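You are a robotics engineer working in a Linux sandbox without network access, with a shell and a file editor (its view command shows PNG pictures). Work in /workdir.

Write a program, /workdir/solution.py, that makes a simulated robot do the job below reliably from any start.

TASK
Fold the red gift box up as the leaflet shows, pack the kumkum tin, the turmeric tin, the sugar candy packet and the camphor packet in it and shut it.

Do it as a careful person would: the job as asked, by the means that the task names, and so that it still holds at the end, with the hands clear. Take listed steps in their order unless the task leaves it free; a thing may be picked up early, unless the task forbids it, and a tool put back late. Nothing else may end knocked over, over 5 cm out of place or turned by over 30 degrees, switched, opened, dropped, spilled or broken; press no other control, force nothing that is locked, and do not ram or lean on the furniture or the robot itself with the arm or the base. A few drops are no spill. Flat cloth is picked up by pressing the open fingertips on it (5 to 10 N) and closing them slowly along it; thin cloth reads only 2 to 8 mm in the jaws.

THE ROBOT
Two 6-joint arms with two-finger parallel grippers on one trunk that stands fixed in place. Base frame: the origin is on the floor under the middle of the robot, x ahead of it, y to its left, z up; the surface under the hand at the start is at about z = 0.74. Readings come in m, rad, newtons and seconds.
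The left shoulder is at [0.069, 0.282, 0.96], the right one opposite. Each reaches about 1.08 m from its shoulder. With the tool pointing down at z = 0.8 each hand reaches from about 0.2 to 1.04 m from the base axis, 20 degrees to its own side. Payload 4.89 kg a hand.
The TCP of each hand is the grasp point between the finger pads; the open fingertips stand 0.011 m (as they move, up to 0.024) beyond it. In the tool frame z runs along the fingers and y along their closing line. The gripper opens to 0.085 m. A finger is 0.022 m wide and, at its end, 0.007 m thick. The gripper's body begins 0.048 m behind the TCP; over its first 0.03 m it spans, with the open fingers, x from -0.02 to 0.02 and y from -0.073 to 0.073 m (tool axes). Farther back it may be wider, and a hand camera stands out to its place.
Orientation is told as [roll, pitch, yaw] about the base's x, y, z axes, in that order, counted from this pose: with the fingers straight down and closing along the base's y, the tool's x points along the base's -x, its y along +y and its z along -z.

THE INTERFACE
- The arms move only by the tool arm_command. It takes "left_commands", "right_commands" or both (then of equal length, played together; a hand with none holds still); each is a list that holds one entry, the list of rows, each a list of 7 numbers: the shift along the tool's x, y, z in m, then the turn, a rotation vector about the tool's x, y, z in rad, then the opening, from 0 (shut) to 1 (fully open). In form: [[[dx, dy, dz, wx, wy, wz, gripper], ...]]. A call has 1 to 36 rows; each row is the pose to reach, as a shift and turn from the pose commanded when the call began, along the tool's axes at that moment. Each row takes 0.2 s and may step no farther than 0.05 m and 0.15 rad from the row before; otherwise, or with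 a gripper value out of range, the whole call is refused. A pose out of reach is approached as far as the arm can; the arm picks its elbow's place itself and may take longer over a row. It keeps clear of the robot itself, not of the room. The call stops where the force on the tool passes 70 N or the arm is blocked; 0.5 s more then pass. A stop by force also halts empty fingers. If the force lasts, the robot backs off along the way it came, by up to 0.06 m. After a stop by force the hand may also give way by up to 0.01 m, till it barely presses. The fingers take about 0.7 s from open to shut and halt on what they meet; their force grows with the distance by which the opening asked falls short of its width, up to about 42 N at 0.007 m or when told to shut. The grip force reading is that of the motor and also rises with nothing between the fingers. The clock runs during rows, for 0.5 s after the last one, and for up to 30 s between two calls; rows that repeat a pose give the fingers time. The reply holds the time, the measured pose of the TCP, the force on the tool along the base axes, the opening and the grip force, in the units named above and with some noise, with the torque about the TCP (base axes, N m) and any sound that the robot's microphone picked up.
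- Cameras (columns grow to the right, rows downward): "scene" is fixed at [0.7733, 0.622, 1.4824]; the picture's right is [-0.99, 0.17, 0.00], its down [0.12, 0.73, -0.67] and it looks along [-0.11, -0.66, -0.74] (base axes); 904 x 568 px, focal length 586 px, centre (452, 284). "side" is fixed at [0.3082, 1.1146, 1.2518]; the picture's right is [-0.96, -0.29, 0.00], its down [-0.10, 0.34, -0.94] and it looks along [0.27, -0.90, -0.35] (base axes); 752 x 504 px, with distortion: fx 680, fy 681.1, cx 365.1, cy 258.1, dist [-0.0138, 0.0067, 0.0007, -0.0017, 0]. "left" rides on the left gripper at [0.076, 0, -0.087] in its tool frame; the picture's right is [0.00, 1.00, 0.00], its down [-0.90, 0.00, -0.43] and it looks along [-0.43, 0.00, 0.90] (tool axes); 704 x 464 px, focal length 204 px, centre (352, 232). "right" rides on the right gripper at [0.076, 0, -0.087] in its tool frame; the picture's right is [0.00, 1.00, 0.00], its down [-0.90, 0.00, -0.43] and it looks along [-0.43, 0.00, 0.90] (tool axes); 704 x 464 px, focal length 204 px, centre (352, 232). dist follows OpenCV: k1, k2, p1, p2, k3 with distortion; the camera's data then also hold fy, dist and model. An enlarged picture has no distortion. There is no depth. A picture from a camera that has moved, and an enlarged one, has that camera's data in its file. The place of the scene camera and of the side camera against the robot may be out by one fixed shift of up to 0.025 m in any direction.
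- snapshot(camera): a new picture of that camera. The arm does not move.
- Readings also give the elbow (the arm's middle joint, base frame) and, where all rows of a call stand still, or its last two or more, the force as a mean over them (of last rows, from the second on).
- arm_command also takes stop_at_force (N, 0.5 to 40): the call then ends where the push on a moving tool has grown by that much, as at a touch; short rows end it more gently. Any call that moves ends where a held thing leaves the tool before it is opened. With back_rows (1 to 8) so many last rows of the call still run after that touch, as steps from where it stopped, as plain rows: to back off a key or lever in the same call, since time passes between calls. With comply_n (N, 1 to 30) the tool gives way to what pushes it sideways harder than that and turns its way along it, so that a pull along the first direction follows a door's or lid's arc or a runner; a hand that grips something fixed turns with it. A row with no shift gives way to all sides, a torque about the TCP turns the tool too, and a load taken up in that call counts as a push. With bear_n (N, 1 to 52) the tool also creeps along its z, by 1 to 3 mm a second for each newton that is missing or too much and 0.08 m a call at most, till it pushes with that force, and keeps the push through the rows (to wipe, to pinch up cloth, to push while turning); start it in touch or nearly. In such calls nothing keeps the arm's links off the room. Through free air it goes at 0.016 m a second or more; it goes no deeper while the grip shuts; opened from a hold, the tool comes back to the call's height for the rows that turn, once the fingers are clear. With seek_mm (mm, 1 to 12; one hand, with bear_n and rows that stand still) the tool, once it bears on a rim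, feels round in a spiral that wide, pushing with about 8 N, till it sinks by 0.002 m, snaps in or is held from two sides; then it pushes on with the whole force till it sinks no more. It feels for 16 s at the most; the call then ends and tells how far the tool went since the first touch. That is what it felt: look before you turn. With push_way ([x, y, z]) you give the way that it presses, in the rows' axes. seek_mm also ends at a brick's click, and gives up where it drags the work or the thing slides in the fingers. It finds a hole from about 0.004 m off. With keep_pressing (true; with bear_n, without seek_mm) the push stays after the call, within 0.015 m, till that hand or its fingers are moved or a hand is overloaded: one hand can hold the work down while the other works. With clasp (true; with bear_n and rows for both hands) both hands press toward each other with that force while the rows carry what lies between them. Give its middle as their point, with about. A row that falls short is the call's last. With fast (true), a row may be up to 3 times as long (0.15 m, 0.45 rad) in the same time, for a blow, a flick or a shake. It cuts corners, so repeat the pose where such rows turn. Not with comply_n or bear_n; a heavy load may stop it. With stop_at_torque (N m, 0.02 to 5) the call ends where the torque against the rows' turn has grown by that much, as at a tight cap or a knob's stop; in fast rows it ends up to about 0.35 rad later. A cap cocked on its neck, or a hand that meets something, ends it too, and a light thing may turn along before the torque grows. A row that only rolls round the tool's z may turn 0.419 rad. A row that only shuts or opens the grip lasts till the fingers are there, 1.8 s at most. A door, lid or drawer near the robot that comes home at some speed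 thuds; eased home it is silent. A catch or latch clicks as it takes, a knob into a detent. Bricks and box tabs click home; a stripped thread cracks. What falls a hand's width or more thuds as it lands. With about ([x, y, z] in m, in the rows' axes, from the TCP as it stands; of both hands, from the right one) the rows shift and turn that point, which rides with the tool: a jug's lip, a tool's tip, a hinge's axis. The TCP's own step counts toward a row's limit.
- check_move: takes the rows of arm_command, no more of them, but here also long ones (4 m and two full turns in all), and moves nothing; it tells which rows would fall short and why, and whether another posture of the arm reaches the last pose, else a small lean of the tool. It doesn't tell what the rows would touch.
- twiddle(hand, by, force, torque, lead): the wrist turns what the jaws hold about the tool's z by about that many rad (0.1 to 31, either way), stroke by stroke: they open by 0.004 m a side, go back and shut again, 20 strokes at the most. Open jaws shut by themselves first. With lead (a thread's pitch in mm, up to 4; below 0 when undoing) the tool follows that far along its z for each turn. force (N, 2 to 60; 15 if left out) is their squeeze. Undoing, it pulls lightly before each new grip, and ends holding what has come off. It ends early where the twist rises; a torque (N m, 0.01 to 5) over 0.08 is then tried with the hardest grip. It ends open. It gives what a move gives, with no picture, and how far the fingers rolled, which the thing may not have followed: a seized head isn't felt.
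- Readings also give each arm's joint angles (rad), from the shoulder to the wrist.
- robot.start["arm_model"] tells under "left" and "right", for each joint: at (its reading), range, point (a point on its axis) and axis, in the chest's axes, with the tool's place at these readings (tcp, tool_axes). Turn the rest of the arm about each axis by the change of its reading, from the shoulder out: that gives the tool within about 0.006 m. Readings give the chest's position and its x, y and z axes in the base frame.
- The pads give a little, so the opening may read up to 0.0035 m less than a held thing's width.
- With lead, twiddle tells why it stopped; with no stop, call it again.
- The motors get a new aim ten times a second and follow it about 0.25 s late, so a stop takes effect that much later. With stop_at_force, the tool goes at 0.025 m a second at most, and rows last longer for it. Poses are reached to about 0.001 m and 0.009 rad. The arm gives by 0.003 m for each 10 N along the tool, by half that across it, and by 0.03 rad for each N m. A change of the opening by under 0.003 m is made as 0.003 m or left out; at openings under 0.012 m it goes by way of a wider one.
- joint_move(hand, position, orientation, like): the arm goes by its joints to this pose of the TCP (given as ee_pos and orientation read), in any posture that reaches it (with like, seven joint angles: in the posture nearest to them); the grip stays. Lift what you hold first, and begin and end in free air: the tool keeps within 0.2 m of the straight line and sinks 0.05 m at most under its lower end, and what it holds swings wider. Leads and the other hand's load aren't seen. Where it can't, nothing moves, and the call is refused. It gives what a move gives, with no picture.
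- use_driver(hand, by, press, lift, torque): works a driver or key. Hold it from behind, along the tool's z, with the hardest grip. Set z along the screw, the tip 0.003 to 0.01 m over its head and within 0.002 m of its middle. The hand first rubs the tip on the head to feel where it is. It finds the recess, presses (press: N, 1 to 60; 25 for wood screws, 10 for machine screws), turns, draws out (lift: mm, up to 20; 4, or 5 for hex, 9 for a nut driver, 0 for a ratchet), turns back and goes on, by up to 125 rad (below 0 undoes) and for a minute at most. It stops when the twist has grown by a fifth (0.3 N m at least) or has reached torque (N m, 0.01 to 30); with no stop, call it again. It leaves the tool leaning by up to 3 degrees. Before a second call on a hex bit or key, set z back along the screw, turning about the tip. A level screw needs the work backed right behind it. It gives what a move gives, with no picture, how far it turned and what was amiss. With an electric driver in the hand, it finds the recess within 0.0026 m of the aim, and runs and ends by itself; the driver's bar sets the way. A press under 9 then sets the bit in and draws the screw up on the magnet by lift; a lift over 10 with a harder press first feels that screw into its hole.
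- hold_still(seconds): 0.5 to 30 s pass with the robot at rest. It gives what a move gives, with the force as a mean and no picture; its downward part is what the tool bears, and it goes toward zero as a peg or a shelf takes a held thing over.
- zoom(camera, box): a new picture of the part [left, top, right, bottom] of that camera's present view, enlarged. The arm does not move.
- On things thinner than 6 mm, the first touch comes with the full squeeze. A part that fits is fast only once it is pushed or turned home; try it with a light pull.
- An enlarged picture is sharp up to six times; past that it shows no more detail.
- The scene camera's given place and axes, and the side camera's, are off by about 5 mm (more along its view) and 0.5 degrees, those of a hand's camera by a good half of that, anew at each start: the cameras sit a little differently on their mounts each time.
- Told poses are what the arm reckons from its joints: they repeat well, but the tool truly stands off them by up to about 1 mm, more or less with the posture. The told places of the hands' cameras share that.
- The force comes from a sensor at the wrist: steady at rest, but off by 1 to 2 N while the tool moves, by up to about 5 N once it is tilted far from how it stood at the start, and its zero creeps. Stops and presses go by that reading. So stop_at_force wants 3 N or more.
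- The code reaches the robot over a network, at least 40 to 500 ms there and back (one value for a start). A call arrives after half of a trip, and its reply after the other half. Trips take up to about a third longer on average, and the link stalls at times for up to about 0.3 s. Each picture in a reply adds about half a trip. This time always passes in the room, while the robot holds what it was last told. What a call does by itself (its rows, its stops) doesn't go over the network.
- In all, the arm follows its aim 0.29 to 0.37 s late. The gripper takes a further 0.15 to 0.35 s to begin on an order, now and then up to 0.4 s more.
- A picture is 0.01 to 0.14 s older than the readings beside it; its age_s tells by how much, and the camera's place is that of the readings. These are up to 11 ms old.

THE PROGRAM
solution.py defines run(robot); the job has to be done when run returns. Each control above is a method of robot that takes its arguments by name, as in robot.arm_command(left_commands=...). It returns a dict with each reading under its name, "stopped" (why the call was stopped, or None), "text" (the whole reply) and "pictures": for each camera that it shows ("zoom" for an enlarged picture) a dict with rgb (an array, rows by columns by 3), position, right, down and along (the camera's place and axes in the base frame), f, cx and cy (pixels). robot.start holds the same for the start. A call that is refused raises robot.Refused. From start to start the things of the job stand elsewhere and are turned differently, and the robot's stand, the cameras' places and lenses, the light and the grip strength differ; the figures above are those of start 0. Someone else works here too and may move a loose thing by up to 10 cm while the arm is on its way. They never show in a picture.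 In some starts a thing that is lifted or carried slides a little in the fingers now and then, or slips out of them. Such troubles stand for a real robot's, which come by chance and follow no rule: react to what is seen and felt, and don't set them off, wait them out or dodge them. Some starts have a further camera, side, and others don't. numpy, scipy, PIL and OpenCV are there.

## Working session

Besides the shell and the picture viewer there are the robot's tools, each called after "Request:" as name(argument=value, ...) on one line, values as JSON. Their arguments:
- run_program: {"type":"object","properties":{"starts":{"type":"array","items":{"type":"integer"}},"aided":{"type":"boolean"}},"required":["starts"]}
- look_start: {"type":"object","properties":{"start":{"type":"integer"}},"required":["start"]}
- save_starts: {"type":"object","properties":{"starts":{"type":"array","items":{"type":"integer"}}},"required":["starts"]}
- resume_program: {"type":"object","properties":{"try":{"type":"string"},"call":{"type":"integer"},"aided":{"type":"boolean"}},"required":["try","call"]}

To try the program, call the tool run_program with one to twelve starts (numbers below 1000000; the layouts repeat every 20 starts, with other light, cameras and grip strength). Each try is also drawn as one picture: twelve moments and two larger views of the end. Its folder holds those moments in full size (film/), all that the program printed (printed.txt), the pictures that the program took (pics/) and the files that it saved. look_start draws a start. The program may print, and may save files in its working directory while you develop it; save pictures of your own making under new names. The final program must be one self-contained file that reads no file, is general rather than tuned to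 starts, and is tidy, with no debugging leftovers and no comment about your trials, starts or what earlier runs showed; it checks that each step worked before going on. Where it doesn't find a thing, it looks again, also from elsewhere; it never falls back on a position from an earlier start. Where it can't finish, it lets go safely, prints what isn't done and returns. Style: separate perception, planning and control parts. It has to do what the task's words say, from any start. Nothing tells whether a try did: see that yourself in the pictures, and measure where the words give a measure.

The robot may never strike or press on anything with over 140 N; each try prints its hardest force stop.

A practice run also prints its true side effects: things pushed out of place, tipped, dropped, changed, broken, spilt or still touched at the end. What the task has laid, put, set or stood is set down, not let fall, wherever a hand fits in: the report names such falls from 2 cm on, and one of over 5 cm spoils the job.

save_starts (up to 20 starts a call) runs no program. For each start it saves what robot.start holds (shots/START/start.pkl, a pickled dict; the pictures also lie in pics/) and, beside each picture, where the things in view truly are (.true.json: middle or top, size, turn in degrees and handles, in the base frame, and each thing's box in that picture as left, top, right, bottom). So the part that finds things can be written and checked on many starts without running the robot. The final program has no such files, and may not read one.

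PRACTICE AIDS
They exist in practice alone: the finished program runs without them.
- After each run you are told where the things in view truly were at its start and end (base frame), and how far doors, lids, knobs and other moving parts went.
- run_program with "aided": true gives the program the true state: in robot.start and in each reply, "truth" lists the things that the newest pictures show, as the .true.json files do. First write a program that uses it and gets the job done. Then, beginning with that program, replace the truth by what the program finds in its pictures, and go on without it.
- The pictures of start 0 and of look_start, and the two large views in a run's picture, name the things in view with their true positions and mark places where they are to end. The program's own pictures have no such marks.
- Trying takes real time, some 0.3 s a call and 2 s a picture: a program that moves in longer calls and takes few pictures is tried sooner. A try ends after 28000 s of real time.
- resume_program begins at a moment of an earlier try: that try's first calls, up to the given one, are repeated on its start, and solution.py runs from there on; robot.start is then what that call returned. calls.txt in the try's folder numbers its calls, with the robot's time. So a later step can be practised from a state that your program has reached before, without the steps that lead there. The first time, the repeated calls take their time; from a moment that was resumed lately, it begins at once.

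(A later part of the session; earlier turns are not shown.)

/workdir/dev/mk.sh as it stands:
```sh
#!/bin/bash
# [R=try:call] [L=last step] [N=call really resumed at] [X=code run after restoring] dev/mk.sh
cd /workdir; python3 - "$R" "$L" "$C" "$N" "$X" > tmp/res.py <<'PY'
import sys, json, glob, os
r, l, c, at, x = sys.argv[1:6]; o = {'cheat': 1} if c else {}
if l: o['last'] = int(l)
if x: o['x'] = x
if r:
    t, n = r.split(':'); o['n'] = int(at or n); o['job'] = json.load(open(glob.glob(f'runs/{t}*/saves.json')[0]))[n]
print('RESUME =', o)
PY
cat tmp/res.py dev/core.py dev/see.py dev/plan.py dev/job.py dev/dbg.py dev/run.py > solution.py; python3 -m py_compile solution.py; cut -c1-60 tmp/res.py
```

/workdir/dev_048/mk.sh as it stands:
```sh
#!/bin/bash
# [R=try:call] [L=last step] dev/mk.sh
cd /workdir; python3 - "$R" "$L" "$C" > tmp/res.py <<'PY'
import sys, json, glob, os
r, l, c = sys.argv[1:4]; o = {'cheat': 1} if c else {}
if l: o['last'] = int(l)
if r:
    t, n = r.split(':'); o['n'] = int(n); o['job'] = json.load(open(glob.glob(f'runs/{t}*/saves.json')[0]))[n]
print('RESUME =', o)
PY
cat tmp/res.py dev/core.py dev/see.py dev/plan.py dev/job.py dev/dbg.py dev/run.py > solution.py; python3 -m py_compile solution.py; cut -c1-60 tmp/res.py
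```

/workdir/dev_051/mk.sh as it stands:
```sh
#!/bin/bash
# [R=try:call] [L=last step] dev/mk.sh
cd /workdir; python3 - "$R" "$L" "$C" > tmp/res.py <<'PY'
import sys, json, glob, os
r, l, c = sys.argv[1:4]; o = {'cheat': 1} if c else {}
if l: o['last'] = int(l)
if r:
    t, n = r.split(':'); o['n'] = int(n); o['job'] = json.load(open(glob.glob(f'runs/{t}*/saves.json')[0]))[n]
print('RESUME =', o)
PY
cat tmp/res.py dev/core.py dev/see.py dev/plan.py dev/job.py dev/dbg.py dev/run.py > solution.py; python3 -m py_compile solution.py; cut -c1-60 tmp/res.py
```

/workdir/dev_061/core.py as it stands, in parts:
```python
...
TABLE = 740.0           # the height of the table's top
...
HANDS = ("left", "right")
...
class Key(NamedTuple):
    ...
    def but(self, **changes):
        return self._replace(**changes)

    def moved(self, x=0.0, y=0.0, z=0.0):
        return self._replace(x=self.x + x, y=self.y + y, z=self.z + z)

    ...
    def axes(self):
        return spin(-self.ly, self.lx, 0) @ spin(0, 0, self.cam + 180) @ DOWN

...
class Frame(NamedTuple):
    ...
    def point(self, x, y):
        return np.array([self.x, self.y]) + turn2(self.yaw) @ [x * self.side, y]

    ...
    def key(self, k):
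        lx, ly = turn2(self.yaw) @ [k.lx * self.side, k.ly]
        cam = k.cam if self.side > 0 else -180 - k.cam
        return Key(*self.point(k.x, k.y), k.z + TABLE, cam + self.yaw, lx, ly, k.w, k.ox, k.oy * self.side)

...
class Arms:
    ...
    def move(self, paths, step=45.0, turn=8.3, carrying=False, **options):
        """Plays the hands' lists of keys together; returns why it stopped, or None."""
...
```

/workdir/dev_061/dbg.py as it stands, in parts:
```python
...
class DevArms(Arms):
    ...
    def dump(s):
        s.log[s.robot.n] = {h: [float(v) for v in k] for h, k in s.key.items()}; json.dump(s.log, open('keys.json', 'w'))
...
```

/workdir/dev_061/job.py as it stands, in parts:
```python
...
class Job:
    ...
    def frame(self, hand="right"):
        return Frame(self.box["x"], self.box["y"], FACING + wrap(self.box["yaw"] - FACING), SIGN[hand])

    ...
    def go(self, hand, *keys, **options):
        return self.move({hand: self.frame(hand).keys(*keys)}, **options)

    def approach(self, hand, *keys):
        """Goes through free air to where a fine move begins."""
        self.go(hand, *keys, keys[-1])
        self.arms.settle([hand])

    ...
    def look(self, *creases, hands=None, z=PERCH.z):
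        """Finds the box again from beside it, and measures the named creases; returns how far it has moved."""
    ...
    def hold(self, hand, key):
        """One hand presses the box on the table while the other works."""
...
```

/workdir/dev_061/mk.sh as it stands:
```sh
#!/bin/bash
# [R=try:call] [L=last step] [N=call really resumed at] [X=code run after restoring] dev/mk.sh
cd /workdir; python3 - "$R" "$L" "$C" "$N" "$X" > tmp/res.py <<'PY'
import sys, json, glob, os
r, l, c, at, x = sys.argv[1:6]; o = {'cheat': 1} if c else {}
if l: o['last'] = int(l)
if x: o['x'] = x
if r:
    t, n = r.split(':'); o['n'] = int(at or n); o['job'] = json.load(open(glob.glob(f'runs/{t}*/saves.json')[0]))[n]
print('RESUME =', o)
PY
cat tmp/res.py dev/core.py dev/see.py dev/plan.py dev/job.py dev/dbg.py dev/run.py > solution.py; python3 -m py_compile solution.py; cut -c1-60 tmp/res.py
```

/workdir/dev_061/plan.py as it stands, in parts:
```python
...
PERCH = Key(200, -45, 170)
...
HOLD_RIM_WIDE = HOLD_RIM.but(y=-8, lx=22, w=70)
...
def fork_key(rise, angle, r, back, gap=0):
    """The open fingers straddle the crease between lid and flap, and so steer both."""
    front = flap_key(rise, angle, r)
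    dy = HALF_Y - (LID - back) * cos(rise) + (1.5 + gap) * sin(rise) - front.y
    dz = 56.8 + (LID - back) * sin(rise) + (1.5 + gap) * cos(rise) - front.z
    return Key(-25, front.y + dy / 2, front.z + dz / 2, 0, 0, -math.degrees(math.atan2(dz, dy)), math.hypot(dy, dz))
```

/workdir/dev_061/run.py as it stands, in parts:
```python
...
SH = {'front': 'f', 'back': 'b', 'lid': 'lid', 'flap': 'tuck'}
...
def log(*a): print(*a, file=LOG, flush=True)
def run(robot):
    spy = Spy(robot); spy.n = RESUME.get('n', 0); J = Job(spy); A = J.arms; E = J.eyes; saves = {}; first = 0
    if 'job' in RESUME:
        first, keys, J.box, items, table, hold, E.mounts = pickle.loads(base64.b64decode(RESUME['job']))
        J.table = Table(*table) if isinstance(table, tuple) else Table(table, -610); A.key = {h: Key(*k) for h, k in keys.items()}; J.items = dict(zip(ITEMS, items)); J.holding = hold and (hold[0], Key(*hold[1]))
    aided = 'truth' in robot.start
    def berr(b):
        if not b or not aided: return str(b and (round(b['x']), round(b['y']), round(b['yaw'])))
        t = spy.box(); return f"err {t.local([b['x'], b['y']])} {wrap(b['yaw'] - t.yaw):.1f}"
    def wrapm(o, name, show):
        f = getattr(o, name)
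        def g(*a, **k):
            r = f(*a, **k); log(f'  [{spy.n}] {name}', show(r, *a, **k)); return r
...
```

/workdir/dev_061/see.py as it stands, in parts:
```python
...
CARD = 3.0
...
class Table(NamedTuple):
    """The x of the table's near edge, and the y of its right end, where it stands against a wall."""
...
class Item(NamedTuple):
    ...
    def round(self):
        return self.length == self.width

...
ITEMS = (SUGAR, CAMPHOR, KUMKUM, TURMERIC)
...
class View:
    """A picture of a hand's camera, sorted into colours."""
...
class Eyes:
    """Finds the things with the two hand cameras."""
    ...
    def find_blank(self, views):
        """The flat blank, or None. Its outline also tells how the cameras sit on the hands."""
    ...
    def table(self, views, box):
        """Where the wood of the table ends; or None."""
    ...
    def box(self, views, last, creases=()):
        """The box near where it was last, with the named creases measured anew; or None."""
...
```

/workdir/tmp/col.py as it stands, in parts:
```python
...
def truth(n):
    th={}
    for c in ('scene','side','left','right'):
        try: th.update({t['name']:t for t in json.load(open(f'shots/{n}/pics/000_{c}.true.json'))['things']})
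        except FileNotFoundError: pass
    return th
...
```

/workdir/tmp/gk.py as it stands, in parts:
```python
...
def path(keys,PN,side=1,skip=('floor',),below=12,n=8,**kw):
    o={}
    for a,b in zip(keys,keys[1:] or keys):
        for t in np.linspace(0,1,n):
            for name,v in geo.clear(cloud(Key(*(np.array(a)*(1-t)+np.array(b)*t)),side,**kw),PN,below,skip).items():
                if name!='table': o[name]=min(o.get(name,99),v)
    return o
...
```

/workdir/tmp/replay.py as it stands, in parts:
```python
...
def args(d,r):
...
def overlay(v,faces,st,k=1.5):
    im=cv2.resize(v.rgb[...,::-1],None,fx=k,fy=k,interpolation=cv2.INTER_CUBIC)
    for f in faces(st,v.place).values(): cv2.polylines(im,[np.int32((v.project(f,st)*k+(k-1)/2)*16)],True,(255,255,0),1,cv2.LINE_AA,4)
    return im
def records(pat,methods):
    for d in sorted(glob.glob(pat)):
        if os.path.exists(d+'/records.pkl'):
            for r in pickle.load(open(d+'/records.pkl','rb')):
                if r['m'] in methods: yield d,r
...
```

View /workdir/runs/062_start75/film.png

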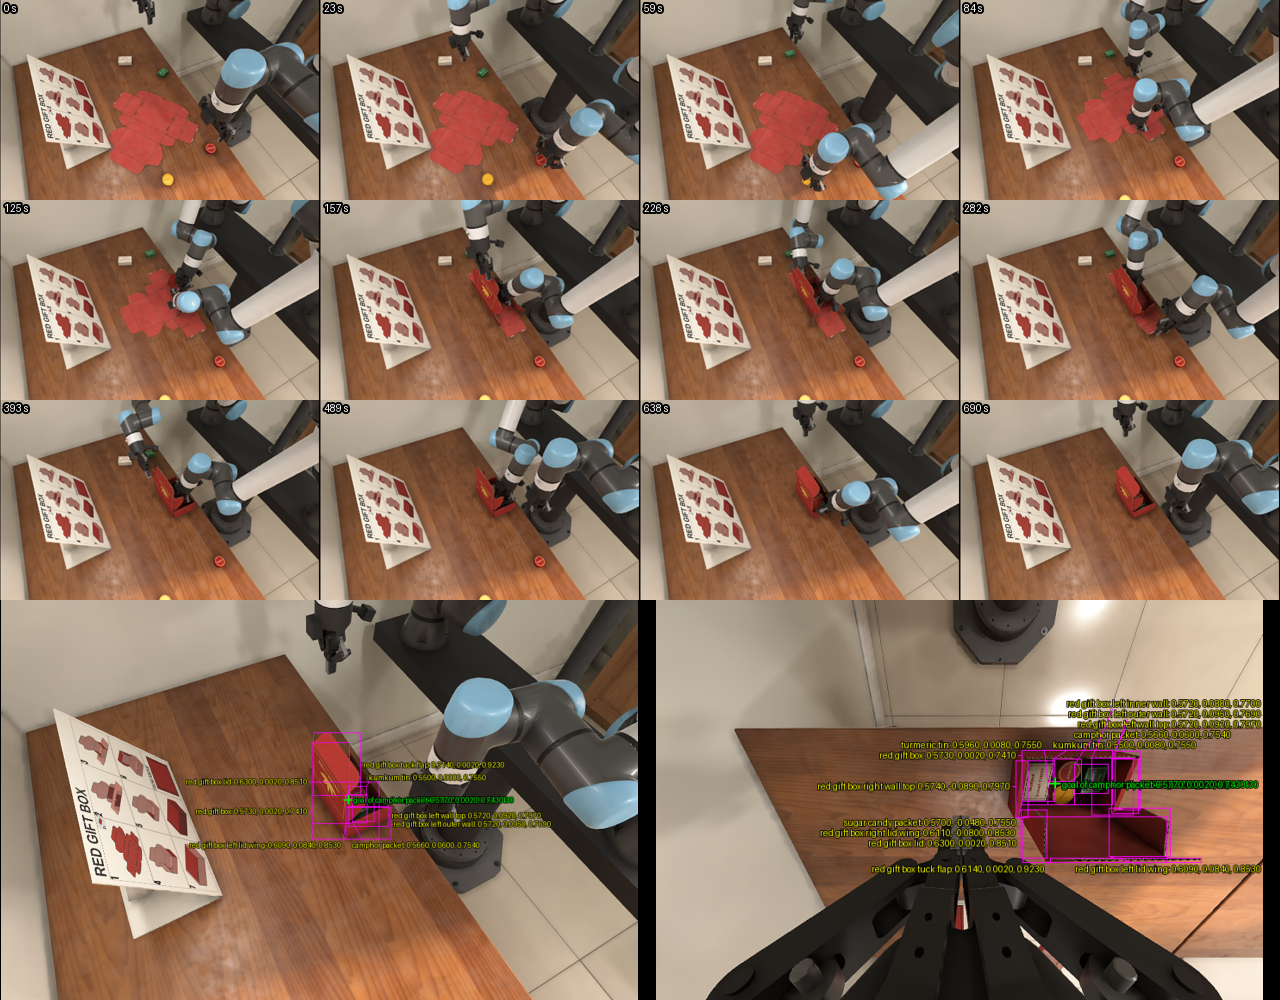

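```bash
cd /workdir; for s in 75 82; do tail -100 runs/062_start$s/calls.txt | awk '{printf "%s:%s%s ", $1, substr($4,1,2), ($4=="hold_still"?"("$2")":"")}'; echo; done; grep -c . runs/062_start73/calls.txt
```

```text
314:ar 315:ar 316:ar 317:ar 318:ar 319:ar 320:ar 321:ar 322:sn 323:sn 324:zo 325:zo 326:ar 327:sn 328:zo 329:ar 330:ar 331:ar 332:ar 333:ar 334:ar 335:ar 336:ar 337:ar 338:sn 339:sn 340:zo 341:zo 342:ar 343:sn 344:sn 345:zo 346:zo 347:ar 348:ar 349:sn 350:ar 351:ar 352:ar 353:sn 354:ar 355:ar 356:ar 357:ho(584.4) 358:ar 359:ar 360:ar 361:ar 362:ar 363:sn 364:sn 365:ar 366:ar 367:sn 368:ar 369:ar 370:ar 371:ar 372:ar 373:ar 374:ar 375:ar 376:sn 377:sn 378:ar 379:ar 380:sn 381:ar 382:ar 383:ar 384:ar 385:ar 386:ar 387:ar 388:ar 389:sn 390:sn 391:ar 392:ar 393:sn 394:ar 395:ar 396:ar 397:ar 398:ar 399:ar 400:ar 401:ar 402:sn 403:sn 404:ar 405:ar 406:sn 407:ar 408:ar 409:ar 410:ar 411:ar 412:ar 413:ar 
317:ar 318:ar 319:ar 320:ar 321:ar 322:ar 323:ar 324:ar 325:sn 326:sn 327:zo 328:zo 329:ar 330:sn 331:zo 332:ar 333:ar 334:ar 335:ar 336:ar 337:ar 338:ar 339:ar 340:ar 341:sn 342:sn 343:zo 344:zo 345:ar 346:sn 347:sn 348:zo 349:zo 350:ar 351:ar 352:sn 353:ar 354:ar 355:ar 356:sn 357:ar 358:ar 359:ar 360:ho(603.0) 361:ar 362:ar 363:ar 364:ar 365:ar 366:sn 367:sn 368:ar 369:ar 370:sn 371:ar 372:ar 373:ar 374:ar 375:ar 376:ar 377:ar 378:ar 379:sn 380:sn 381:ar 382:ar 383:sn 384:ar 385:ar 386:ar 387:ar 388:ar 389:ar 390:ar 391:ar 392:sn 393:sn 394:ar 395:ar 396:sn 397:ar 398:ar 399:ar 400:ar 401:ar 402:ar 403:ar 404:ar 405:sn 406:sn 407:ar 408:ar 409:sn 410:ar 411:ar 412:ar 413:ar 414:ar 415:ar 416:ar 
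515
```

```bash
cd /workdir; cat > tmp/fromfinal.py <<'EOF'
"""state for resuming a final run: python3 tmp/fromfinal.py RUN CALL STEP -> writes runs/RUN/saves.json"""
import sys,glob,pickle,json,os,base64
for f in ('core','see','plan'): exec(open(f'/workdir/dev/{f}.py').read())
d='runs/'+sys.argv[1]; n=sys.argv[2]; step=int(sys.argv[3])
F=[f for f in sorted(glob.glob(d+'/pics/*.json')) if 'true' not in f and not os.path.basename(f).startswith('000') and ('left' in f or 'right' in f)]
V=[]
for f in F[:10]:
    j=json.load(open(f)); V.append(View('left' if 'left' in f else 'right',{**j,'rgb':np.ascontiguousarray(cv2.imread(f[:-4]+'png')[...,::-1])}))
k=next(i for i,v in enumerate(V) if v.place[2]<TABLE+380)
E=Eyes(None); box=E.find_blank(V[k-4:k]); table=E.table(V[k-4:k],box); E.find_blank(V[k-4:k+2]); print(k,box,table)
p=d+'/saves.json'; S=json.load(open(p)) if os.path.exists(p) else {}
S[n]=base64.b64encode(pickle.dumps((step,None,None,None,tuple(table),None,E.mounts))).decode(); json.dump(S,open(p,'w'))
EOF
python3 - <<'EOF'
p='/workdir/dev/run.py'; s=open(p).read()
s=s.replace("""        J.table = Table(*table) if""","""        if keys is None:
            keys = {h: tuple(A.key[h].but(w=0 if A.key[h].w < 3 else A.key[h].w)) for h in HANDS}; t = spy.box()
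            J.box = {'x': t.x, 'y': t.y, 'yaw': t.yaw, **{n: 90.0 for n in SH if first > 10 and n not in ('lid', 'flap')}, **{n: spy.ang[k] for n, k in SH.items() if abs(spy.ang.get(k, 0)) > 5}, 'lid': spy.ang.get('lid', 0)}
            items = [{'x': t['centre'][0] * 1000, 'y': t['centre'][1] * 1000, 'yaw': t['yaw'], **({'z': CARD} if math.dist(t['centre'][:2], np.array(spy.box()[:2]) / 1000) < .1 else {})} if t else {'x': J.box['x'], 'y': J.box['y'], 'yaw': 0, 'z': CARD} for it in ITEMS for t in [spy.truth.get(it.name)]]
        J.table = Table(*table) if""")
open(p,'w').write(s)
EOF
python3 tmp/fromfinal.py 062_start75 364 17; python3 tmp/fromfinal.py 062_start82 367 17; R=062_start75:364 dev/mk.sh
```

```text
4 {'x': 701.2837643457497, 'y': 40.028747128763, 'yaw': 305.48064690593867} Table(edge=472.20526299852077, end=-612.0)
4 {'x': 528.7848380705806, 'y': 23.70185634173164, 'yaw': 253.78614105526788} Table(edge=423.3461501376765, end=-564.0)
RESUME = {'n': 364, 'job': 'gASVyQEAAAAAAAAoSxFOTk5HQH2DSMHa
```

Request:
resume_program(try="062_start75", call=364, aided=true)

```text
start 75: the program ran to its end; ended at 680 s after 42 calls; force stops 1, the hardest at 70 N; side effects: none; picture: runs/063_start75/film.png
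truly, at the start (base frame, m): red gift box middle [0.702, 0.04, 0.741], turned -54.0 degrees; kumkum tin middle [0.559, 0.298, 0.752], turned -15.0 degrees; red gift box inside top [0.705, 0.042, 0.743], turned -54.0 degrees; turmeric tin middle [0.781, 0.326, 0.752], turned -21.0 degrees; sugar candy packet middle [0.696, -0.355, 0.752], turned 157.0 degrees; camphor packet middle [0.543, -0.178, 0.751], turned 25.0 degrees; red gift box left inner wall middle [0.596, 0.188, 0.741], turned to 0.0 degrees (shut 90.0, open 0.0); red gift box left wall top middle [0.613, 0.163, 0.741], turned to 0.0 degrees (shut 90.0, open 0.0); red gift box left back ear middle [0.702, 0.181, 0.741], turned to 0.0 degrees (shut 90.0, open 0.0); red gift box left outer wall middle [0.631, 0.138, 0.741], turned to -0.0 degrees (shut 90.0, open 0.0); red gift box left lid wing middle [0.779, 0.22, 0.741], turned to 0.0 degrees (shut 90.0, open 0.0); red gift box left front ear middle [0.568, 0.085, 0.741], turned to -0.0 degrees (shut 90.0, open 0.0); red gift box back wall middle [0.77, 0.088, 0.741], turned to -0.0 degrees (shut 90.0, open 0.0); red gift box lid middle [0.837, 0.136, 0.741], turned to -0.0 degrees (shut 90.0, open 0.0); red gift box right front ear middle [0.701, -0.102, 0.741], turned to -0.0 degrees (shut 90.0, open 0.0); red gift box front wall middle [0.634, -0.009, 0.741], turned to 0.0 degrees (shut 90.0, open 0.0)
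truly, at the end (base frame, m): red gift box middle [0.572, 0.001, 0.741], turned -89.0 degrees; kumkum tin middle [0.549, 0.008, 0.755], turned 0.0 degrees; red gift box inside top [0.576, 0.001, 0.743], turned -89.0 degrees; turmeric tin middle [0.595, 0.008, 0.755], turned -25.0 degrees; sugar candy packet middle [0.57, -0.048, 0.755], turned -180.0 degrees; camphor packet middle [0.565, 0.06, 0.754], turned 2.0 degrees; red gift box right wall top middle [0.573, -0.089, 0.797], turned to 89.4 degrees (shut 90.0, open 0.0); red gift box left wall top middle [0.571, 0.092, 0.797], turned to 88.1 degrees (shut 90.0, open 0.0); red gift box right front ear middle [0.541, -0.089, 0.768], turned to 89.5 degrees (shut 90.0, open 0.0); red gift box right outer wall middle [0.573, -0.092, 0.769], turned to 89.5 degrees (shut 90.0, open 0.0); red gift box left front ear middle [0.539, 0.091, 0.768], turned to 89.5 degrees (shut 90.0, open 0.0); red gift box right lid wing middle [0.573, -0.081, 0.775], turned to 89.6 degrees (shut 90.0, open 0.0); red gift box left outer wall middle [0.571, 0.095, 0.769], turned to 89.5 degrees (shut 90.0, open 0.0); red gift box right inner wall middle [0.573, -0.085, 0.77], turned to 89.9 degrees (shut 90.0, open 0.0); red gift box left lid wing middle [0.571, 0.084, 0.775], turned to 88.9 degrees (shut 90.0, open 0.0); red gift box left inner wall middle [0.571, 0.088, 0.77], turned to 91.1 degrees (shut 90.0, open 0.0)
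truly, parts that move: red gift box left inner wall turns from 90 (shut) to 0 (open) degrees: 0 at the start, 0 to 109.6 on the way, 91.1 at the end; red gift box left wall top turns from 90 (shut) to 0 (open) degrees: 0 at the start, 0 to 99 on the way, 88.1 at the end; red gift box left back ear turns from 90 (shut) to 0 (open) degrees: 0 at the start, -70 to 153.8 on the way, 89.5 at the end; red gift box left outer wall turns from 90 (shut) to 0 (open) degrees: -0 at the start, -0.1 to 90.5 on the way, 89.5 at the end; red gift box left lid wing turns from 90 (shut) to 0 (open) degrees: 0 at the start, 0 to 156.6 on the way, 88.9 at the end; red gift box left front ear turns from 90 (shut) to 0 (open) degrees: -0 at the start, -62.5 to 155.8 on the way, 89.5 at the end; red gift box back wall turns from 90 (shut) to 0 (open) degrees: -0 at the start, -0 to 159.9 on the way, 91.1 at the end; red gift box lid turns from 90 (shut) to 0 (open) degrees: -0 at the start, -7.8 to 90.4 on the way, 90.4 at the end
Trying to shut the lid: the flap doesn't go in.
Trying to shut the lid: the flap doesn't go in.
DONE {} [('sug', [49, -3], 15, 0), ('cam', [-59, -6], 14, 0), ('kum', [-7, -23], 15, 0), ('tur', [-7, 23], 15, 0)]
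```

```bash
cd /workdir; cut -c1-200 runs/063_start75/log.txt; grep -n "stopped in" runs/063_start75/texts.txt | cut -c1-300
```

```text
== 17 shut the lid (call 364)
  [365] move 597s l:[-102.4   -8.   100.3] e0.5 F[ 0.5 -0.   1. ] w70.5/0 red(571,2,741,-89,0) sug(569,-48,755,-180,0) cam(565,60,754,2,0) kum(548,8,755,1,0) tur(594,8,755,-25,0) lw=89 rw=90 rt=89 lt=
  [366] move 598s r:[200.  -44.4 169.4] e0.9 F[ 0.4  0.3 -0.5] w0.0/18 
  [367] box 0.00 r err [-1.4 -1.1] -0.3 f=90(90) b=90(90) lid=1(2) (0.0s)
  [368] move 599s l:[-87.   -8.1  69.1] e0.2 F[0.3 0.1 1.2] w70.5/0 
  [369] move 601s l:[-86.6  -7.2  60.1] e7.7 F[ 0.7 -1.9 19.2] w71.6/7 
  [370] move 605s r:[-25.4  40.7 206.5] e2.4 F[ 1.2 -0.7 -1.4] w48.3/0 
  [371] move 608s r:[-24.9  40.9 167.1] e0.0 F[ 2.4 -0.7  0.5] w51.6/20 red(572,2,742,-89,0) tur(595,8,755,-25,0) lid=-3 tuck=74 STOP stopped in row 10 (right hand): the force on the t
SETBACK the flap doesn't go in
  [372] move 610s r:[-24.7  56.2 238.6] e1.5 F[ 0.3 -0.5 -1. ] w63.7/0 red(572,2,741,-89,0) lid=-1 tuck=47
  [373] move 613s r:[200.6 -43.7 239.1] e1.7 F[0.2 0.3 0.4] w0.0/16 red(572,1,741,-89,0) 
  [374] move 616s l:[-201.   -43.6  175.4] e5.7 F[ 0.3 -0.6  0. ] w0.0/18 
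  [375] move 618s l:[-200.8  -43.6  175.5] e5.7 F[ 0.3 -0.7  0. ] w0.0/18 r:[200.1 -44.8 169. ] e1.0 F[ 0.3  0.4 -1.4] w0.0/16 
  [377] box 0.00 lr err [-1.9 -1.6] -0.6 lid=16(-1) tuck=-99(47) f=90(90) b=88(90) (0.2s)
  [378] move 621s l:[-102.8   -8.4  100.1] e0.4 F[0.4 0.1 1.2] w69.9/0 
  [379] move 622s r:[199.9 -44.  170.1] e1.0 F[ 0.5  0.4 -0.1] w0.0/16 
  [380] box 0.00 r err [-2.1 -2. ] -0.5 f=90(90) b=88(90) lid=16(-1) (0.0s)
  [381] move 624s l:[-87.7  -8.9  68.7] e1.2 F[ 0.5 -0.1  1.1] w69.9/0 
  [382] move 626s l:[-86.9  -7.1  59.9] e7.4 F[ 0.4 -2.  19.6] w71.6/7 
  [383] move 630s r:[-24.6  19.7 200.5] e0.8 F[ 1.   0.2 -1.2] w48.9/0 
  [384] move 633s r:[-25.6  21.  163.7] e0.0 F[-0.2  0.7  2.9] w52.9/1 lo=90 lid=6 tuck=60 b=91 STOP stopped in row 11 (right hand): the force on the t
SETBACK the flap doesn't go in
  [385] move 635s r:[-24.5  27.2 237.6] e2.6 F[ 0.3  0.2 -0.9] w65.1/0 lo=90 lid=1 tuck=47
  [386] move 638s r:[200.1 -46.  238.2] e2.1 F[ 0.1  0.4 -0.4] w0.0/16 
  [387] move 642s l:[-200.5  -43.4  175.6] e5.8 F[ 0.6 -0.3  0.2] w0.0/18 
  [388] move 643s l:[-200.5  -43.2  175.5] e5.8 F[ 0.6 -0.3 -0. ] w0.0/17 r:[200.  -46.1 167.6] e2.7 F[-0.   1.  -0.9] w0.0/16 
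  [390] box 0.00 lr err [-1.8 -1.6] -0.6 lid=2(1) tuck=-115(47) f=90(90) b=90(91) (0.2s)
  [391] move 646s l:[-102.3   -8.2  100.9] e1.1 F[0.6 0.1 1. ] w69.7/0 
  [392] move 648s r:[200.1 -45.4 169.9] e0.4 F[-0.   0.2 -0.4] w0.0/16 
  [393] box 0.00 r err [-2.1 -2. ] -0.5 f=90(90) b=90(91) lid=2(1) (0.0s)
  [394] move 649s l:[-86.6  -7.9  69.5] e0.6 F[ 0.4 -0.2  1.1] w69.7/0 
  [395] move 651s l:[-87.   -7.1  60.1] e7.7 F[ 1.4 -1.1 18.2] w70.7/6 kum(548,8,755,0,0) 
  [396] move 655s r:[-25.2  42.5 206.7] e1.6 F[ 0.8 -0.6 -2.3] w48.9/0 
  [397] move 663s r:[-24.4 -33.   71.5] e1.3 F[-0.5  1.3  2.3] w39.2/5 sug(570,-48,755,-180,0) kum(549,8,755,0,0) lid=72 tuck=103
  [398] move 666s r:[-24.5 -36.   55.8] e0.5 F[-0.4  0.8  1.5] w41.6/0 lid=90 tuck=89
  [399] wait 670s r:[-24.5 -36.   55.8] e0.6 F[-0.2  1.   1. ] w41.6/0 
  [400] move 671s r:[-24.5 -36.  119.7] e0.6 F[ 0.3  1.  -0.7] w41.6/0 
  [403] move 676s l:[-199.9  -45.4  170.4] e0.5 F[ 0.4 -0.4  0.1] w0.0/18 
  [404] move 680s l:[-199.8  -45.4  170.3] e0.5 F[ 0.4 -0.7  0.1] w0.0/18 r:[200.4 -45.2 169.6] e0.6 F[ 0.4  0.4 -0.8] w0.0/18 
  [406] box 0.00 lr err [-1.4 -1.1] -0.7 lid=90(90) tuck=90(89) f=90(89) b=90(91) (0.2s)
137:stopped in row 10 (right hand): the force on the tool changed by as much as was asked; the commanded pose now lies on the row's line, as far along as the tool got
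369:stopped in row 11 (right hand): the force on the tool changed by as much as was asked; the commanded pose now lies on the row's line, as far along as the tool got
690:stopped in row 3 (left hand): the held thing left the tool; the commanded pose is now the measured one
```

```bash
cd /workdir; cat > tmp/ov.py <<'EOF'
import sys; sys.path.insert(0,'/workdir/tmp')
from replay import *
d,n=sys.argv[1],int(sys.argv[2])
for d,r in records(d,['box']):
    if r['n']==n:
        a=args(d,r); E=Eyes(None); E.mounts=r['mounts']; print({k:round(v) for k,v in a[1].items()},a[2:]); o=E.box(*a); print({k:round(v) for k,v in o.items()})
        ims=[]
        for v in a[0]:
            im=overlay(v,box_faces,{**E.mounts,**o},1.0)
            ev=cv2.cvtColor(np.uint8((v.colours['red']*(1-v.hidden)+1)*127),cv2.COLOR_GRAY2BGR)
            ims.append(np.vstack([im,ev]))
        cv2.imwrite('tmp/ov.png',np.hstack(ims))
EOF
python3 tmp/ov.py runs/063_start75 377
```

```text
{'x': 570, 'y': 3, 'yaw': -89, 'front': 90, 'back': 90, 'left front ear': 90, 'left back ear': 90, 'left outer': 90, 'left top': 88, 'left inner': 91, 'left wing': 89, 'right front ear': 90, 'right back ear': 90, 'right outer': 90, 'right top': 89, 'right inner': 90, 'right wing': 90, 'lid': 1} [('lid', 'flap')]
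{'lid': 16, 'flap': -99, 'x': 570, 'y': 3, 'yaw': -90, 'front': 90, 'back': 88, 'left front ear': 90, 'left back ear': 90, 'left outer': 90, 'left top': 88, 'left inner': 91, 'left wing': 89, 'right front ear': 90, 'right back ear': 90, 'right outer': 90, 'right top': 89, 'right inner': 90, 'right wing': 90}
```

View /workdir/tmp/ov.png

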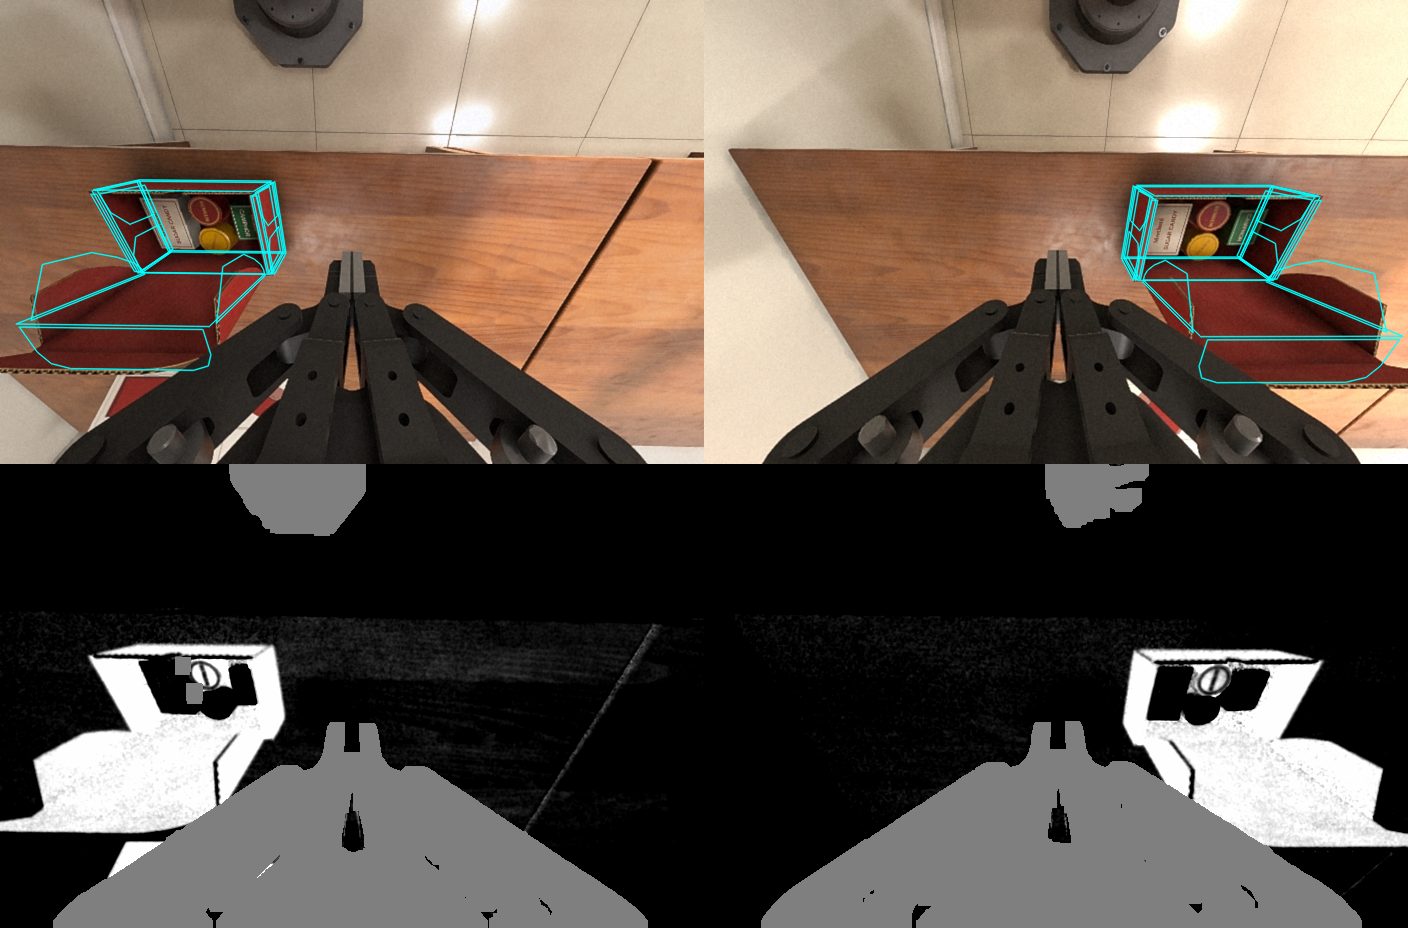

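```bash
cd /workdir; cat > tmp/x1.py <<'EOF'
J.box['flap']=47
J.hold('left',HOLD_RIM_WIDE)
t=spy.box(); b0=dict(J.box)
for name,path in (('old',((87,55,36,3,12),(87,80,34,10,10),(82,95,30,20,2))),
                  ('new',((87,55,36,3,12),(87,60,31,8,5),(87,60,31,8,5),(87,60,31,8,5),(86,80,30,12,4),(82,95,30,20,2)))):
    for dy in (-3,0,3):
        p=t.point(0,dy); J.box.update(x=p[0],y=p[1],yaw=t.yaw); log('---',name,dy)
        over=fork_key(*path[0]); J.approach('right',over.but(z=255),over.moved(z=30))
        for n in (2,len(path)-1,len(path)) if name=='new' else (2,3):
            pass
        if not J.go('right',*[fork_key(*p) for p in path[:-1]],step=6,stop_at_force=15):
            J.go('right',fork_key(*path[-1]),step=6,stop_at_force=15)
        k=A.key['right']; k=k.but(w=k.w+10); A.move({'right':[k]*3+[k.moved(*-45*k.axes()[:,2])]},step=25)
EOF
R=062_start75:364 L=0 X="$(cat tmp/x1.py)" dev/mk.sh
```

```text
RESUME = {'last': 0, 'x': "J.box['flap']=47\nJ.hold('left',H
```

Request:
resume_program(try="062_start75", call=364, aided=true)

```text
start 75: the program ran to its end; ended at 655 s after 36 calls; force stops 0; side effects: gift box left roll is still touched; picture: runs/064_start75/film.png
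truly, at the start (base frame, m): red gift box middle [0.702, 0.04, 0.741], turned -54.0 degrees; kumkum tin middle [0.559, 0.298, 0.752], turned -15.0 degrees; red gift box inside top [0.705, 0.042, 0.743], turned -54.0 degrees; turmeric tin middle [0.781, 0.326, 0.752], turned -21.0 degrees; sugar candy packet middle [0.696, -0.355, 0.752], turned 157.0 degrees; camphor packet middle [0.543, -0.178, 0.751], turned 25.0 degrees; red gift box left inner wall middle [0.596, 0.188, 0.741], turned to 0.0 degrees (shut 90.0, open 0.0); red gift box left wall top middle [0.613, 0.163, 0.741], turned to 0.0 degrees (shut 90.0, open 0.0); red gift box left back ear middle [0.702, 0.181, 0.741], turned to 0.0 degrees (shut 90.0, open 0.0); red gift box left outer wall middle [0.631, 0.138, 0.741], turned to -0.0 degrees (shut 90.0, open 0.0); red gift box left lid wing middle [0.779, 0.22, 0.741], turned to 0.0 degrees (shut 90.0, open 0.0); red gift box left front ear middle [0.568, 0.085, 0.741], turned to -0.0 degrees (shut 90.0, open 0.0); red gift box back wall middle [0.77, 0.088, 0.741], turned to -0.0 degrees (shut 90.0, open 0.0); red gift box lid middle [0.837, 0.136, 0.741], turned to -0.0 degrees (shut 90.0, open 0.0); red gift box right front ear middle [0.701, -0.102, 0.741], turned to -0.0 degrees (shut 90.0, open 0.0); red gift box front wall middle [0.634, -0.009, 0.741], turned to 0.0 degrees (shut 90.0, open 0.0)
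truly, at the end (base frame, m): red gift box middle [0.568, 0.002, 0.741], turned -89.0 degrees; kumkum tin middle [0.545, 0.008, 0.755], turned 1.0 degrees; red gift box inside top [0.572, 0.002, 0.743], turned -89.0 degrees; turmeric tin middle [0.591, 0.008, 0.755], turned -25.0 degrees; sugar candy packet middle [0.566, -0.048, 0.755], turned -180.0 degrees; camphor packet middle [0.561, 0.06, 0.754], turned 2.0 degrees; red gift box left wall top middle [0.567, 0.092, 0.797], turned to 88.1 degrees (shut 90.0, open 0.0); red gift box left outer wall middle [0.567, 0.095, 0.769], turned to 89.5 degrees (shut 90.0, open 0.0); red gift box tuck flap middle [0.601, 0.002, 0.921], turned to 48.3 degrees (shut 90.0, open 0.0); red gift box left lid wing middle [0.601, 0.085, 0.852], turned to 88.8 degrees (shut 90.0, open 0.0); red gift box lid middle [0.622, 0.003, 0.851], turned to 1.4 degrees (shut 90.0, open 0.0); red gift box front wall middle [0.512, 0.001, 0.769], turned to 89.6 degrees (shut 90.0, open 0.0); red gift box back wall middle [0.624, 0.003, 0.769], turned to 90.7 degrees (shut 90.0, open 0.0); red gift box right lid wing middle [0.603, -0.08, 0.852], turned to 89.6 degrees (shut 90.0, open 0.0); red gift box right inner wall middle [0.57, -0.085, 0.77], turned to 89.9 degrees (shut 90.0, open 0.0); red gift box right wall top middle [0.57, -0.089, 0.797], turned to 89.4 degrees (shut 90.0, open 0.0)
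truly, parts that move: red gift box left inner wall turns from 90 (shut) to 0 (open) degrees: 0 at the start, 0 to 91.2 on the way, 91.1 at the end; red gift box left wall top turns from 90 (shut) to 0 (open) degrees: 0 at the start, 0 to 88.1 on the way, 88.1 at the end; red gift box left back ear turns from 90 (shut) to 0 (open) degrees: 0 at the start, 0 to 0 on the way, 0 at the end; red gift box left outer wall turns from 90 (shut) to 0 (open) degrees: -0 at the start, -0 to 89.6 on the way, 89.5 at the end; red gift box left lid wing turns from 90 (shut) to 0 (open) degrees: 0 at the start, 0 to 88.9 on the way, 88.8 at the end; red gift box left front ear turns from 90 (shut) to 0 (open) degrees: -0 at the start, -0 to -0 on the way, -0 at the end; red gift box back wall turns from 90 (shut) to 0 (open) degrees: -0 at the start, -0 to 90.7 on the way, 90.7 at the end; red gift box lid turns from 90 (shut) to 0 (open) degrees: -0 at the start, -3.1 to 8.2 on the way, 1.4 at the end
DONE {'tuck': 48.3, 'lid': 1.4} [('sug', [50, -3], 15, 0), ('cam', [-58, -6], 14, 0), ('kum', [-6, -23], 15, 0), ('tur', [-6, 23], 15, 0)]
```

```bash
cd /workdir; cut -c1-170 runs/064_start75/log.txt | sed 's/ red([^)]*)//; s/ \(tur\|kum\|sug\|cam\)([^)]*)//g' | tail -32
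```

```text
  [367] box 0.00 r err [-1.4 -0.9] -0.4 f=90(90) b=89(90) lid=2(2) (0.0s)
  [368] move 599s l:[-86.8  -7.9  69.4] e0.5 F[0.3 0.3 1. ] w70.5/0 
  [369] move 601s l:[-87.   -7.2  59.9] e7.4 F[-0.3 -2.  19. ] w70.7/7 
--- old -3
  [370] move 605s r:[-25.7  40.2 206. ] e2.7 F[ 1.7 -0.7 -1.4] w48.3/0 
  [371] move 608s r:[-24.8  40.6 166.2] e2.2 F[ 2.2 -0.3  3.7] w51.3/8 tuck=61 lid=-1
  [372] move 609s r:[-24.8  37.1 165.4] e0.0 F[ 2.5 -0.   1.8] w51.3/21 tuck=59 STOP stopped in row 3 (right hand): the force on the to
  [375] move 613s r:[-24.7  51.6 207.8] e0.4 F[ 1.2  0.2 -1. ] w48.1/0 tuck=47
--- old 0
  [376] move 615s r:[-25.5  42.5 205.2] e0.5 F[ 0.9 -0.  -1.7] w48.1/0 
  [377] move 618s r:[-24.7  40.2 166.8] e2.7 F[ 1.9 -0.5  4.7] w51.3/7 tuck=68 lid=-3
  [378] move 619s r:[-24.7  36.9 164.4] e0.0 F[ 1.  -0.4 -1.3] w52.1/22  STOP stopped in row 3 (right hand): the force on the to
  [381] move 623s r:[-24.6  51.3 206.6] e0.3 F[ 0.6 -0.5 -1.3] w46.7/0 tur(596,8,755,-
--- old 3
  [382] move 625s r:[-25.   42.8 205.2] e0.4 F[ 1.  -0.1 -1.4] w50.0/0 
  [383] move 628s r:[-25.   39.6 166.8] e2.6 F[ 2.5 -0.6  5. ] w50.5/6 tuck=63 lid=-3
  [384] move 629s r:[-25.1  36.2 165.5] e0.0 F[ 1.5 -0.2 -0.6] w50.8/22 tuck=61 STOP stopped in row 3 (right hand): the force on the to
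  [387] move 632s r:[-24.8  50.8 207.6] e0.7 F[ 0.9 -0.1 -1.3] w47.5/0 tuck=46 lid=-1
--- new -3
  [388] move 634s r:[-25.1  42.5 204.8] e0.3 F[ 1.5 -0.2 -2. ] w47.5/0 
  [389] move 636s r:[-25.4  42.9 178.3] e0.0 F[ 1.5 -1.   4.5] w46.4/17 tuck=41 STOP stopped in row 8 (right hand): the force on the to
  [390] move 638s r:[-25.6  65.4 213.3] e3.6 F[ 0.9 -1.  -2.3] w50.5/0 tuck=42
--- new 0
  [391] move 640s r:[-25.1  41.7 201.6] e3.6 F[ 1.6  0.1 -1.9] w50.5/0 
  [392] move 642s r:[-25.1  38.7 169.2] e6.9 F[ 0.5  0.7 11.2] w50.5/18 tuck=52
  [393] move 644s r:[-25.   32.1 165. ] e12.5 F[ 2.9  0.1 24.5] w51.6/22 tuck=55 lid=2
  [396] move 647s r:[-25.1  45.2 194.7] e0.6 F[ 0.5 -0.2 -1.2] w48.9/0 tur(591,8,755,-
--- new 3
  [397] move 649s r:[-24.9  42.4 204.5] e0.6 F[ 0.8 -0.7 -1.8] w48.9/0 
  [398] move 652s r:[-25.3  36.4 164. ] e1.7 F[-0.  -0.9  1.9] w40.8/1 tuck=72 lid=5
  [399] move 653s r:[-25.4  28.8 155.1] e2.3 F[ 0.3 -1.2  3.8] w39.2/2 tuck=90 lid=8
  [400] move 655s r:[-25.   45.3 194.6] e0.6 F[ 0.7 -0.5 -2. ] w48.1/0 tuck=48 lid=1 b=91
```

```bash
cd /workdir; cat > tmp/x1.py <<'EOF'
J.box['flap']=47
J.hold('left',HOLD_RIM_WIDE)
for dy in (-6,6,-3,3,0):
    J.look('lid'); t=spy.box()
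    rise=180-spy.ang['b']-spy.ang['lid']
    p=t.point(0,dy); J.box.update(x=p[0],y=p[1],yaw=t.yaw); log('---',dy,rise)
    over=fork_key(rise,55,31,3,10); J.approach('right',over.but(z=255),over.moved(z=30))
    if not J.go('right',over,fork_key(min(rise,87),80,31,10,6),step=6,stop_at_force=15):
        J.go('right',fork_key(82,95,30,20,2),step=6,stop_at_force=15)
    k=A.key['right']; k=k.but(w=k.w+10); A.move({'right':[k]*3+[k.moved(*-45*k.axes()[:,2]),k.but(z=TABLE+260),J.frame().key(PERCH.but(z=260))]},step=25)
EOF
R=062_start75:364 L=0 X="$(cat tmp/x1.py)" dev/mk.sh
```

```text
RESUME = {'last': 0, 'x': "J.box['flap']=47\nJ.hold('left',H
```

Request:
resume_program(try="062_start75", call=364, aided=true)

```text
start 75: the program ran to its end; ended at 671 s after 35 calls; force stops 0; side effects: gift box left side is still touched; gift box left roll is still touched; picture: runs/065_start75/film.png
truly, at the start (base frame, m): red gift box middle [0.702, 0.04, 0.741], turned -54.0 degrees; kumkum tin middle [0.559, 0.298, 0.752], turned -15.0 degrees; red gift box inside top [0.705, 0.042, 0.743], turned -54.0 degrees; turmeric tin middle [0.781, 0.326, 0.752], turned -21.0 degrees; sugar candy packet middle [0.696, -0.355, 0.752], turned 157.0 degrees; camphor packet middle [0.543, -0.178, 0.751], turned 25.0 degrees; red gift box left inner wall middle [0.596, 0.188, 0.741], turned to 0.0 degrees (shut 90.0, open 0.0); red gift box left wall top middle [0.613, 0.163, 0.741], turned to 0.0 degrees (shut 90.0, open 0.0); red gift box left back ear middle [0.702, 0.181, 0.741], turned to 0.0 degrees (shut 90.0, open 0.0); red gift box left outer wall middle [0.631, 0.138, 0.741], turned to -0.0 degrees (shut 90.0, open 0.0); red gift box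 left lid wing middle [0.779, 0.22, 0.741], turned to 0.0 degrees (shut 90.0, open 0.0); red gift box left front ear middle [0.568, 0.085, 0.741], turned to -0.0 degrees (shut 90.0, open 0.0); red gift box back wall middle [0.77, 0.088, 0.741], turned to -0.0 degrees (shut 90.0, open 0.0); red gift box lid middle [0.837, 0.136, 0.741], turned to -0.0 degrees (shut 90.0, open 0.0); red gift box right front ear middle [0.701, -0.102, 0.741], turned to -0.0 degrees (shut 90.0, open 0.0); red gift box front wall middle [0.634, -0.009, 0.741], turned to 0.0 degrees (shut 90.0, open 0.0)
truly, at the end (base frame, m): red gift box middle [0.572, 0.001, 0.741], turned -89.0 degrees; kumkum tin middle [0.548, 0.008, 0.755], turned 0.0 degrees; red gift box inside top [0.576, 0.001, 0.743], turned -89.0 degrees; turmeric tin middle [0.595, 0.008, 0.755], turned -25.0 degrees; sugar candy packet middle [0.569, -0.048, 0.755], turned -180.0 degrees; camphor packet middle [0.565, 0.06, 0.754], turned 2.0 degrees; red gift box left wall top middle [0.57, 0.091, 0.797], turned to 88.2 degrees (shut 90.0, open 0.0); red gift box left outer wall middle [0.57, 0.095, 0.769], turned to 90.2 degrees (shut 90.0, open 0.0); red gift box left inner wall middle [0.57, 0.087, 0.77], turned to 91.1 degrees (shut 90.0, open 0.0); red gift box left lid wing middle [0.604, 0.084, 0.852], turned to 88.8 degrees (shut 90.0, open 0.0); red gift box front wall middle [0.515, 0.001, 0.769], turned to 89.7 degrees (shut 90.0, open 0.0); red gift box lid middle [0.625, 0.002, 0.851], turned to 1.4 degrees (shut 90.0, open 0.0); red gift box back wall middle [0.628, 0.002, 0.769], turned to 90.8 degrees (shut 90.0, open 0.0); red gift box tuck flap middle [0.604, 0.002, 0.921], turned to 50.5 degrees (shut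 90.0, open 0.0); red gift box right inner wall middle [0.573, -0.085, 0.77], turned to 89.9 degrees (shut 90.0, open 0.0); red gift box right wall top middle [0.573, -0.089, 0.797], turned to 89.4 degrees (shut 90.0, open 0.0)
truly, parts that move: red gift box left inner wall turns from 90 (shut) to 0 (open) degrees: 0 at the start, 0 to 91.2 on the way, 91.1 at the end; red gift box left wall top turns from 90 (shut) to 0 (open) degrees: 0 at the start, 0 to 88.2 on the way, 88.2 at the end; red gift box left back ear turns from 90 (shut) to 0 (open) degrees: 0 at the start, 0 to 0 on the way, 0 at the end; red gift box left outer wall turns from 90 (shut) to 0 (open) degrees: -0 at the start, -0 to 90.2 on the way, 90.2 at the end; red gift box left lid wing turns from 90 (shut) to 0 (open) degrees: 0 at the start, 0 to 88.9 on the way, 88.8 at the end; red gift box left front ear turns from 90 (shut) to 0 (open) degrees: -0 at the start, -0 to -0 on the way, -0 at the end; red gift box back wall turns from 90 (shut) to 0 (open) degrees: -0 at the start, -0 to 91 on the way, 90.8 at the end; red gift box lid turns from 90 (shut) to 0 (open) degrees: -0 at the start, -0 to 10 on the way, 1.4 at the end
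DONE {'tuck': 50.5, 'lid': 1.4} [('sug', [49, -4], 15, 0), ('cam', [-59, -6], 14, 0), ('kum', [-7, -24], 15, 0), ('tur', [-7, 23], 15, 0)]
```

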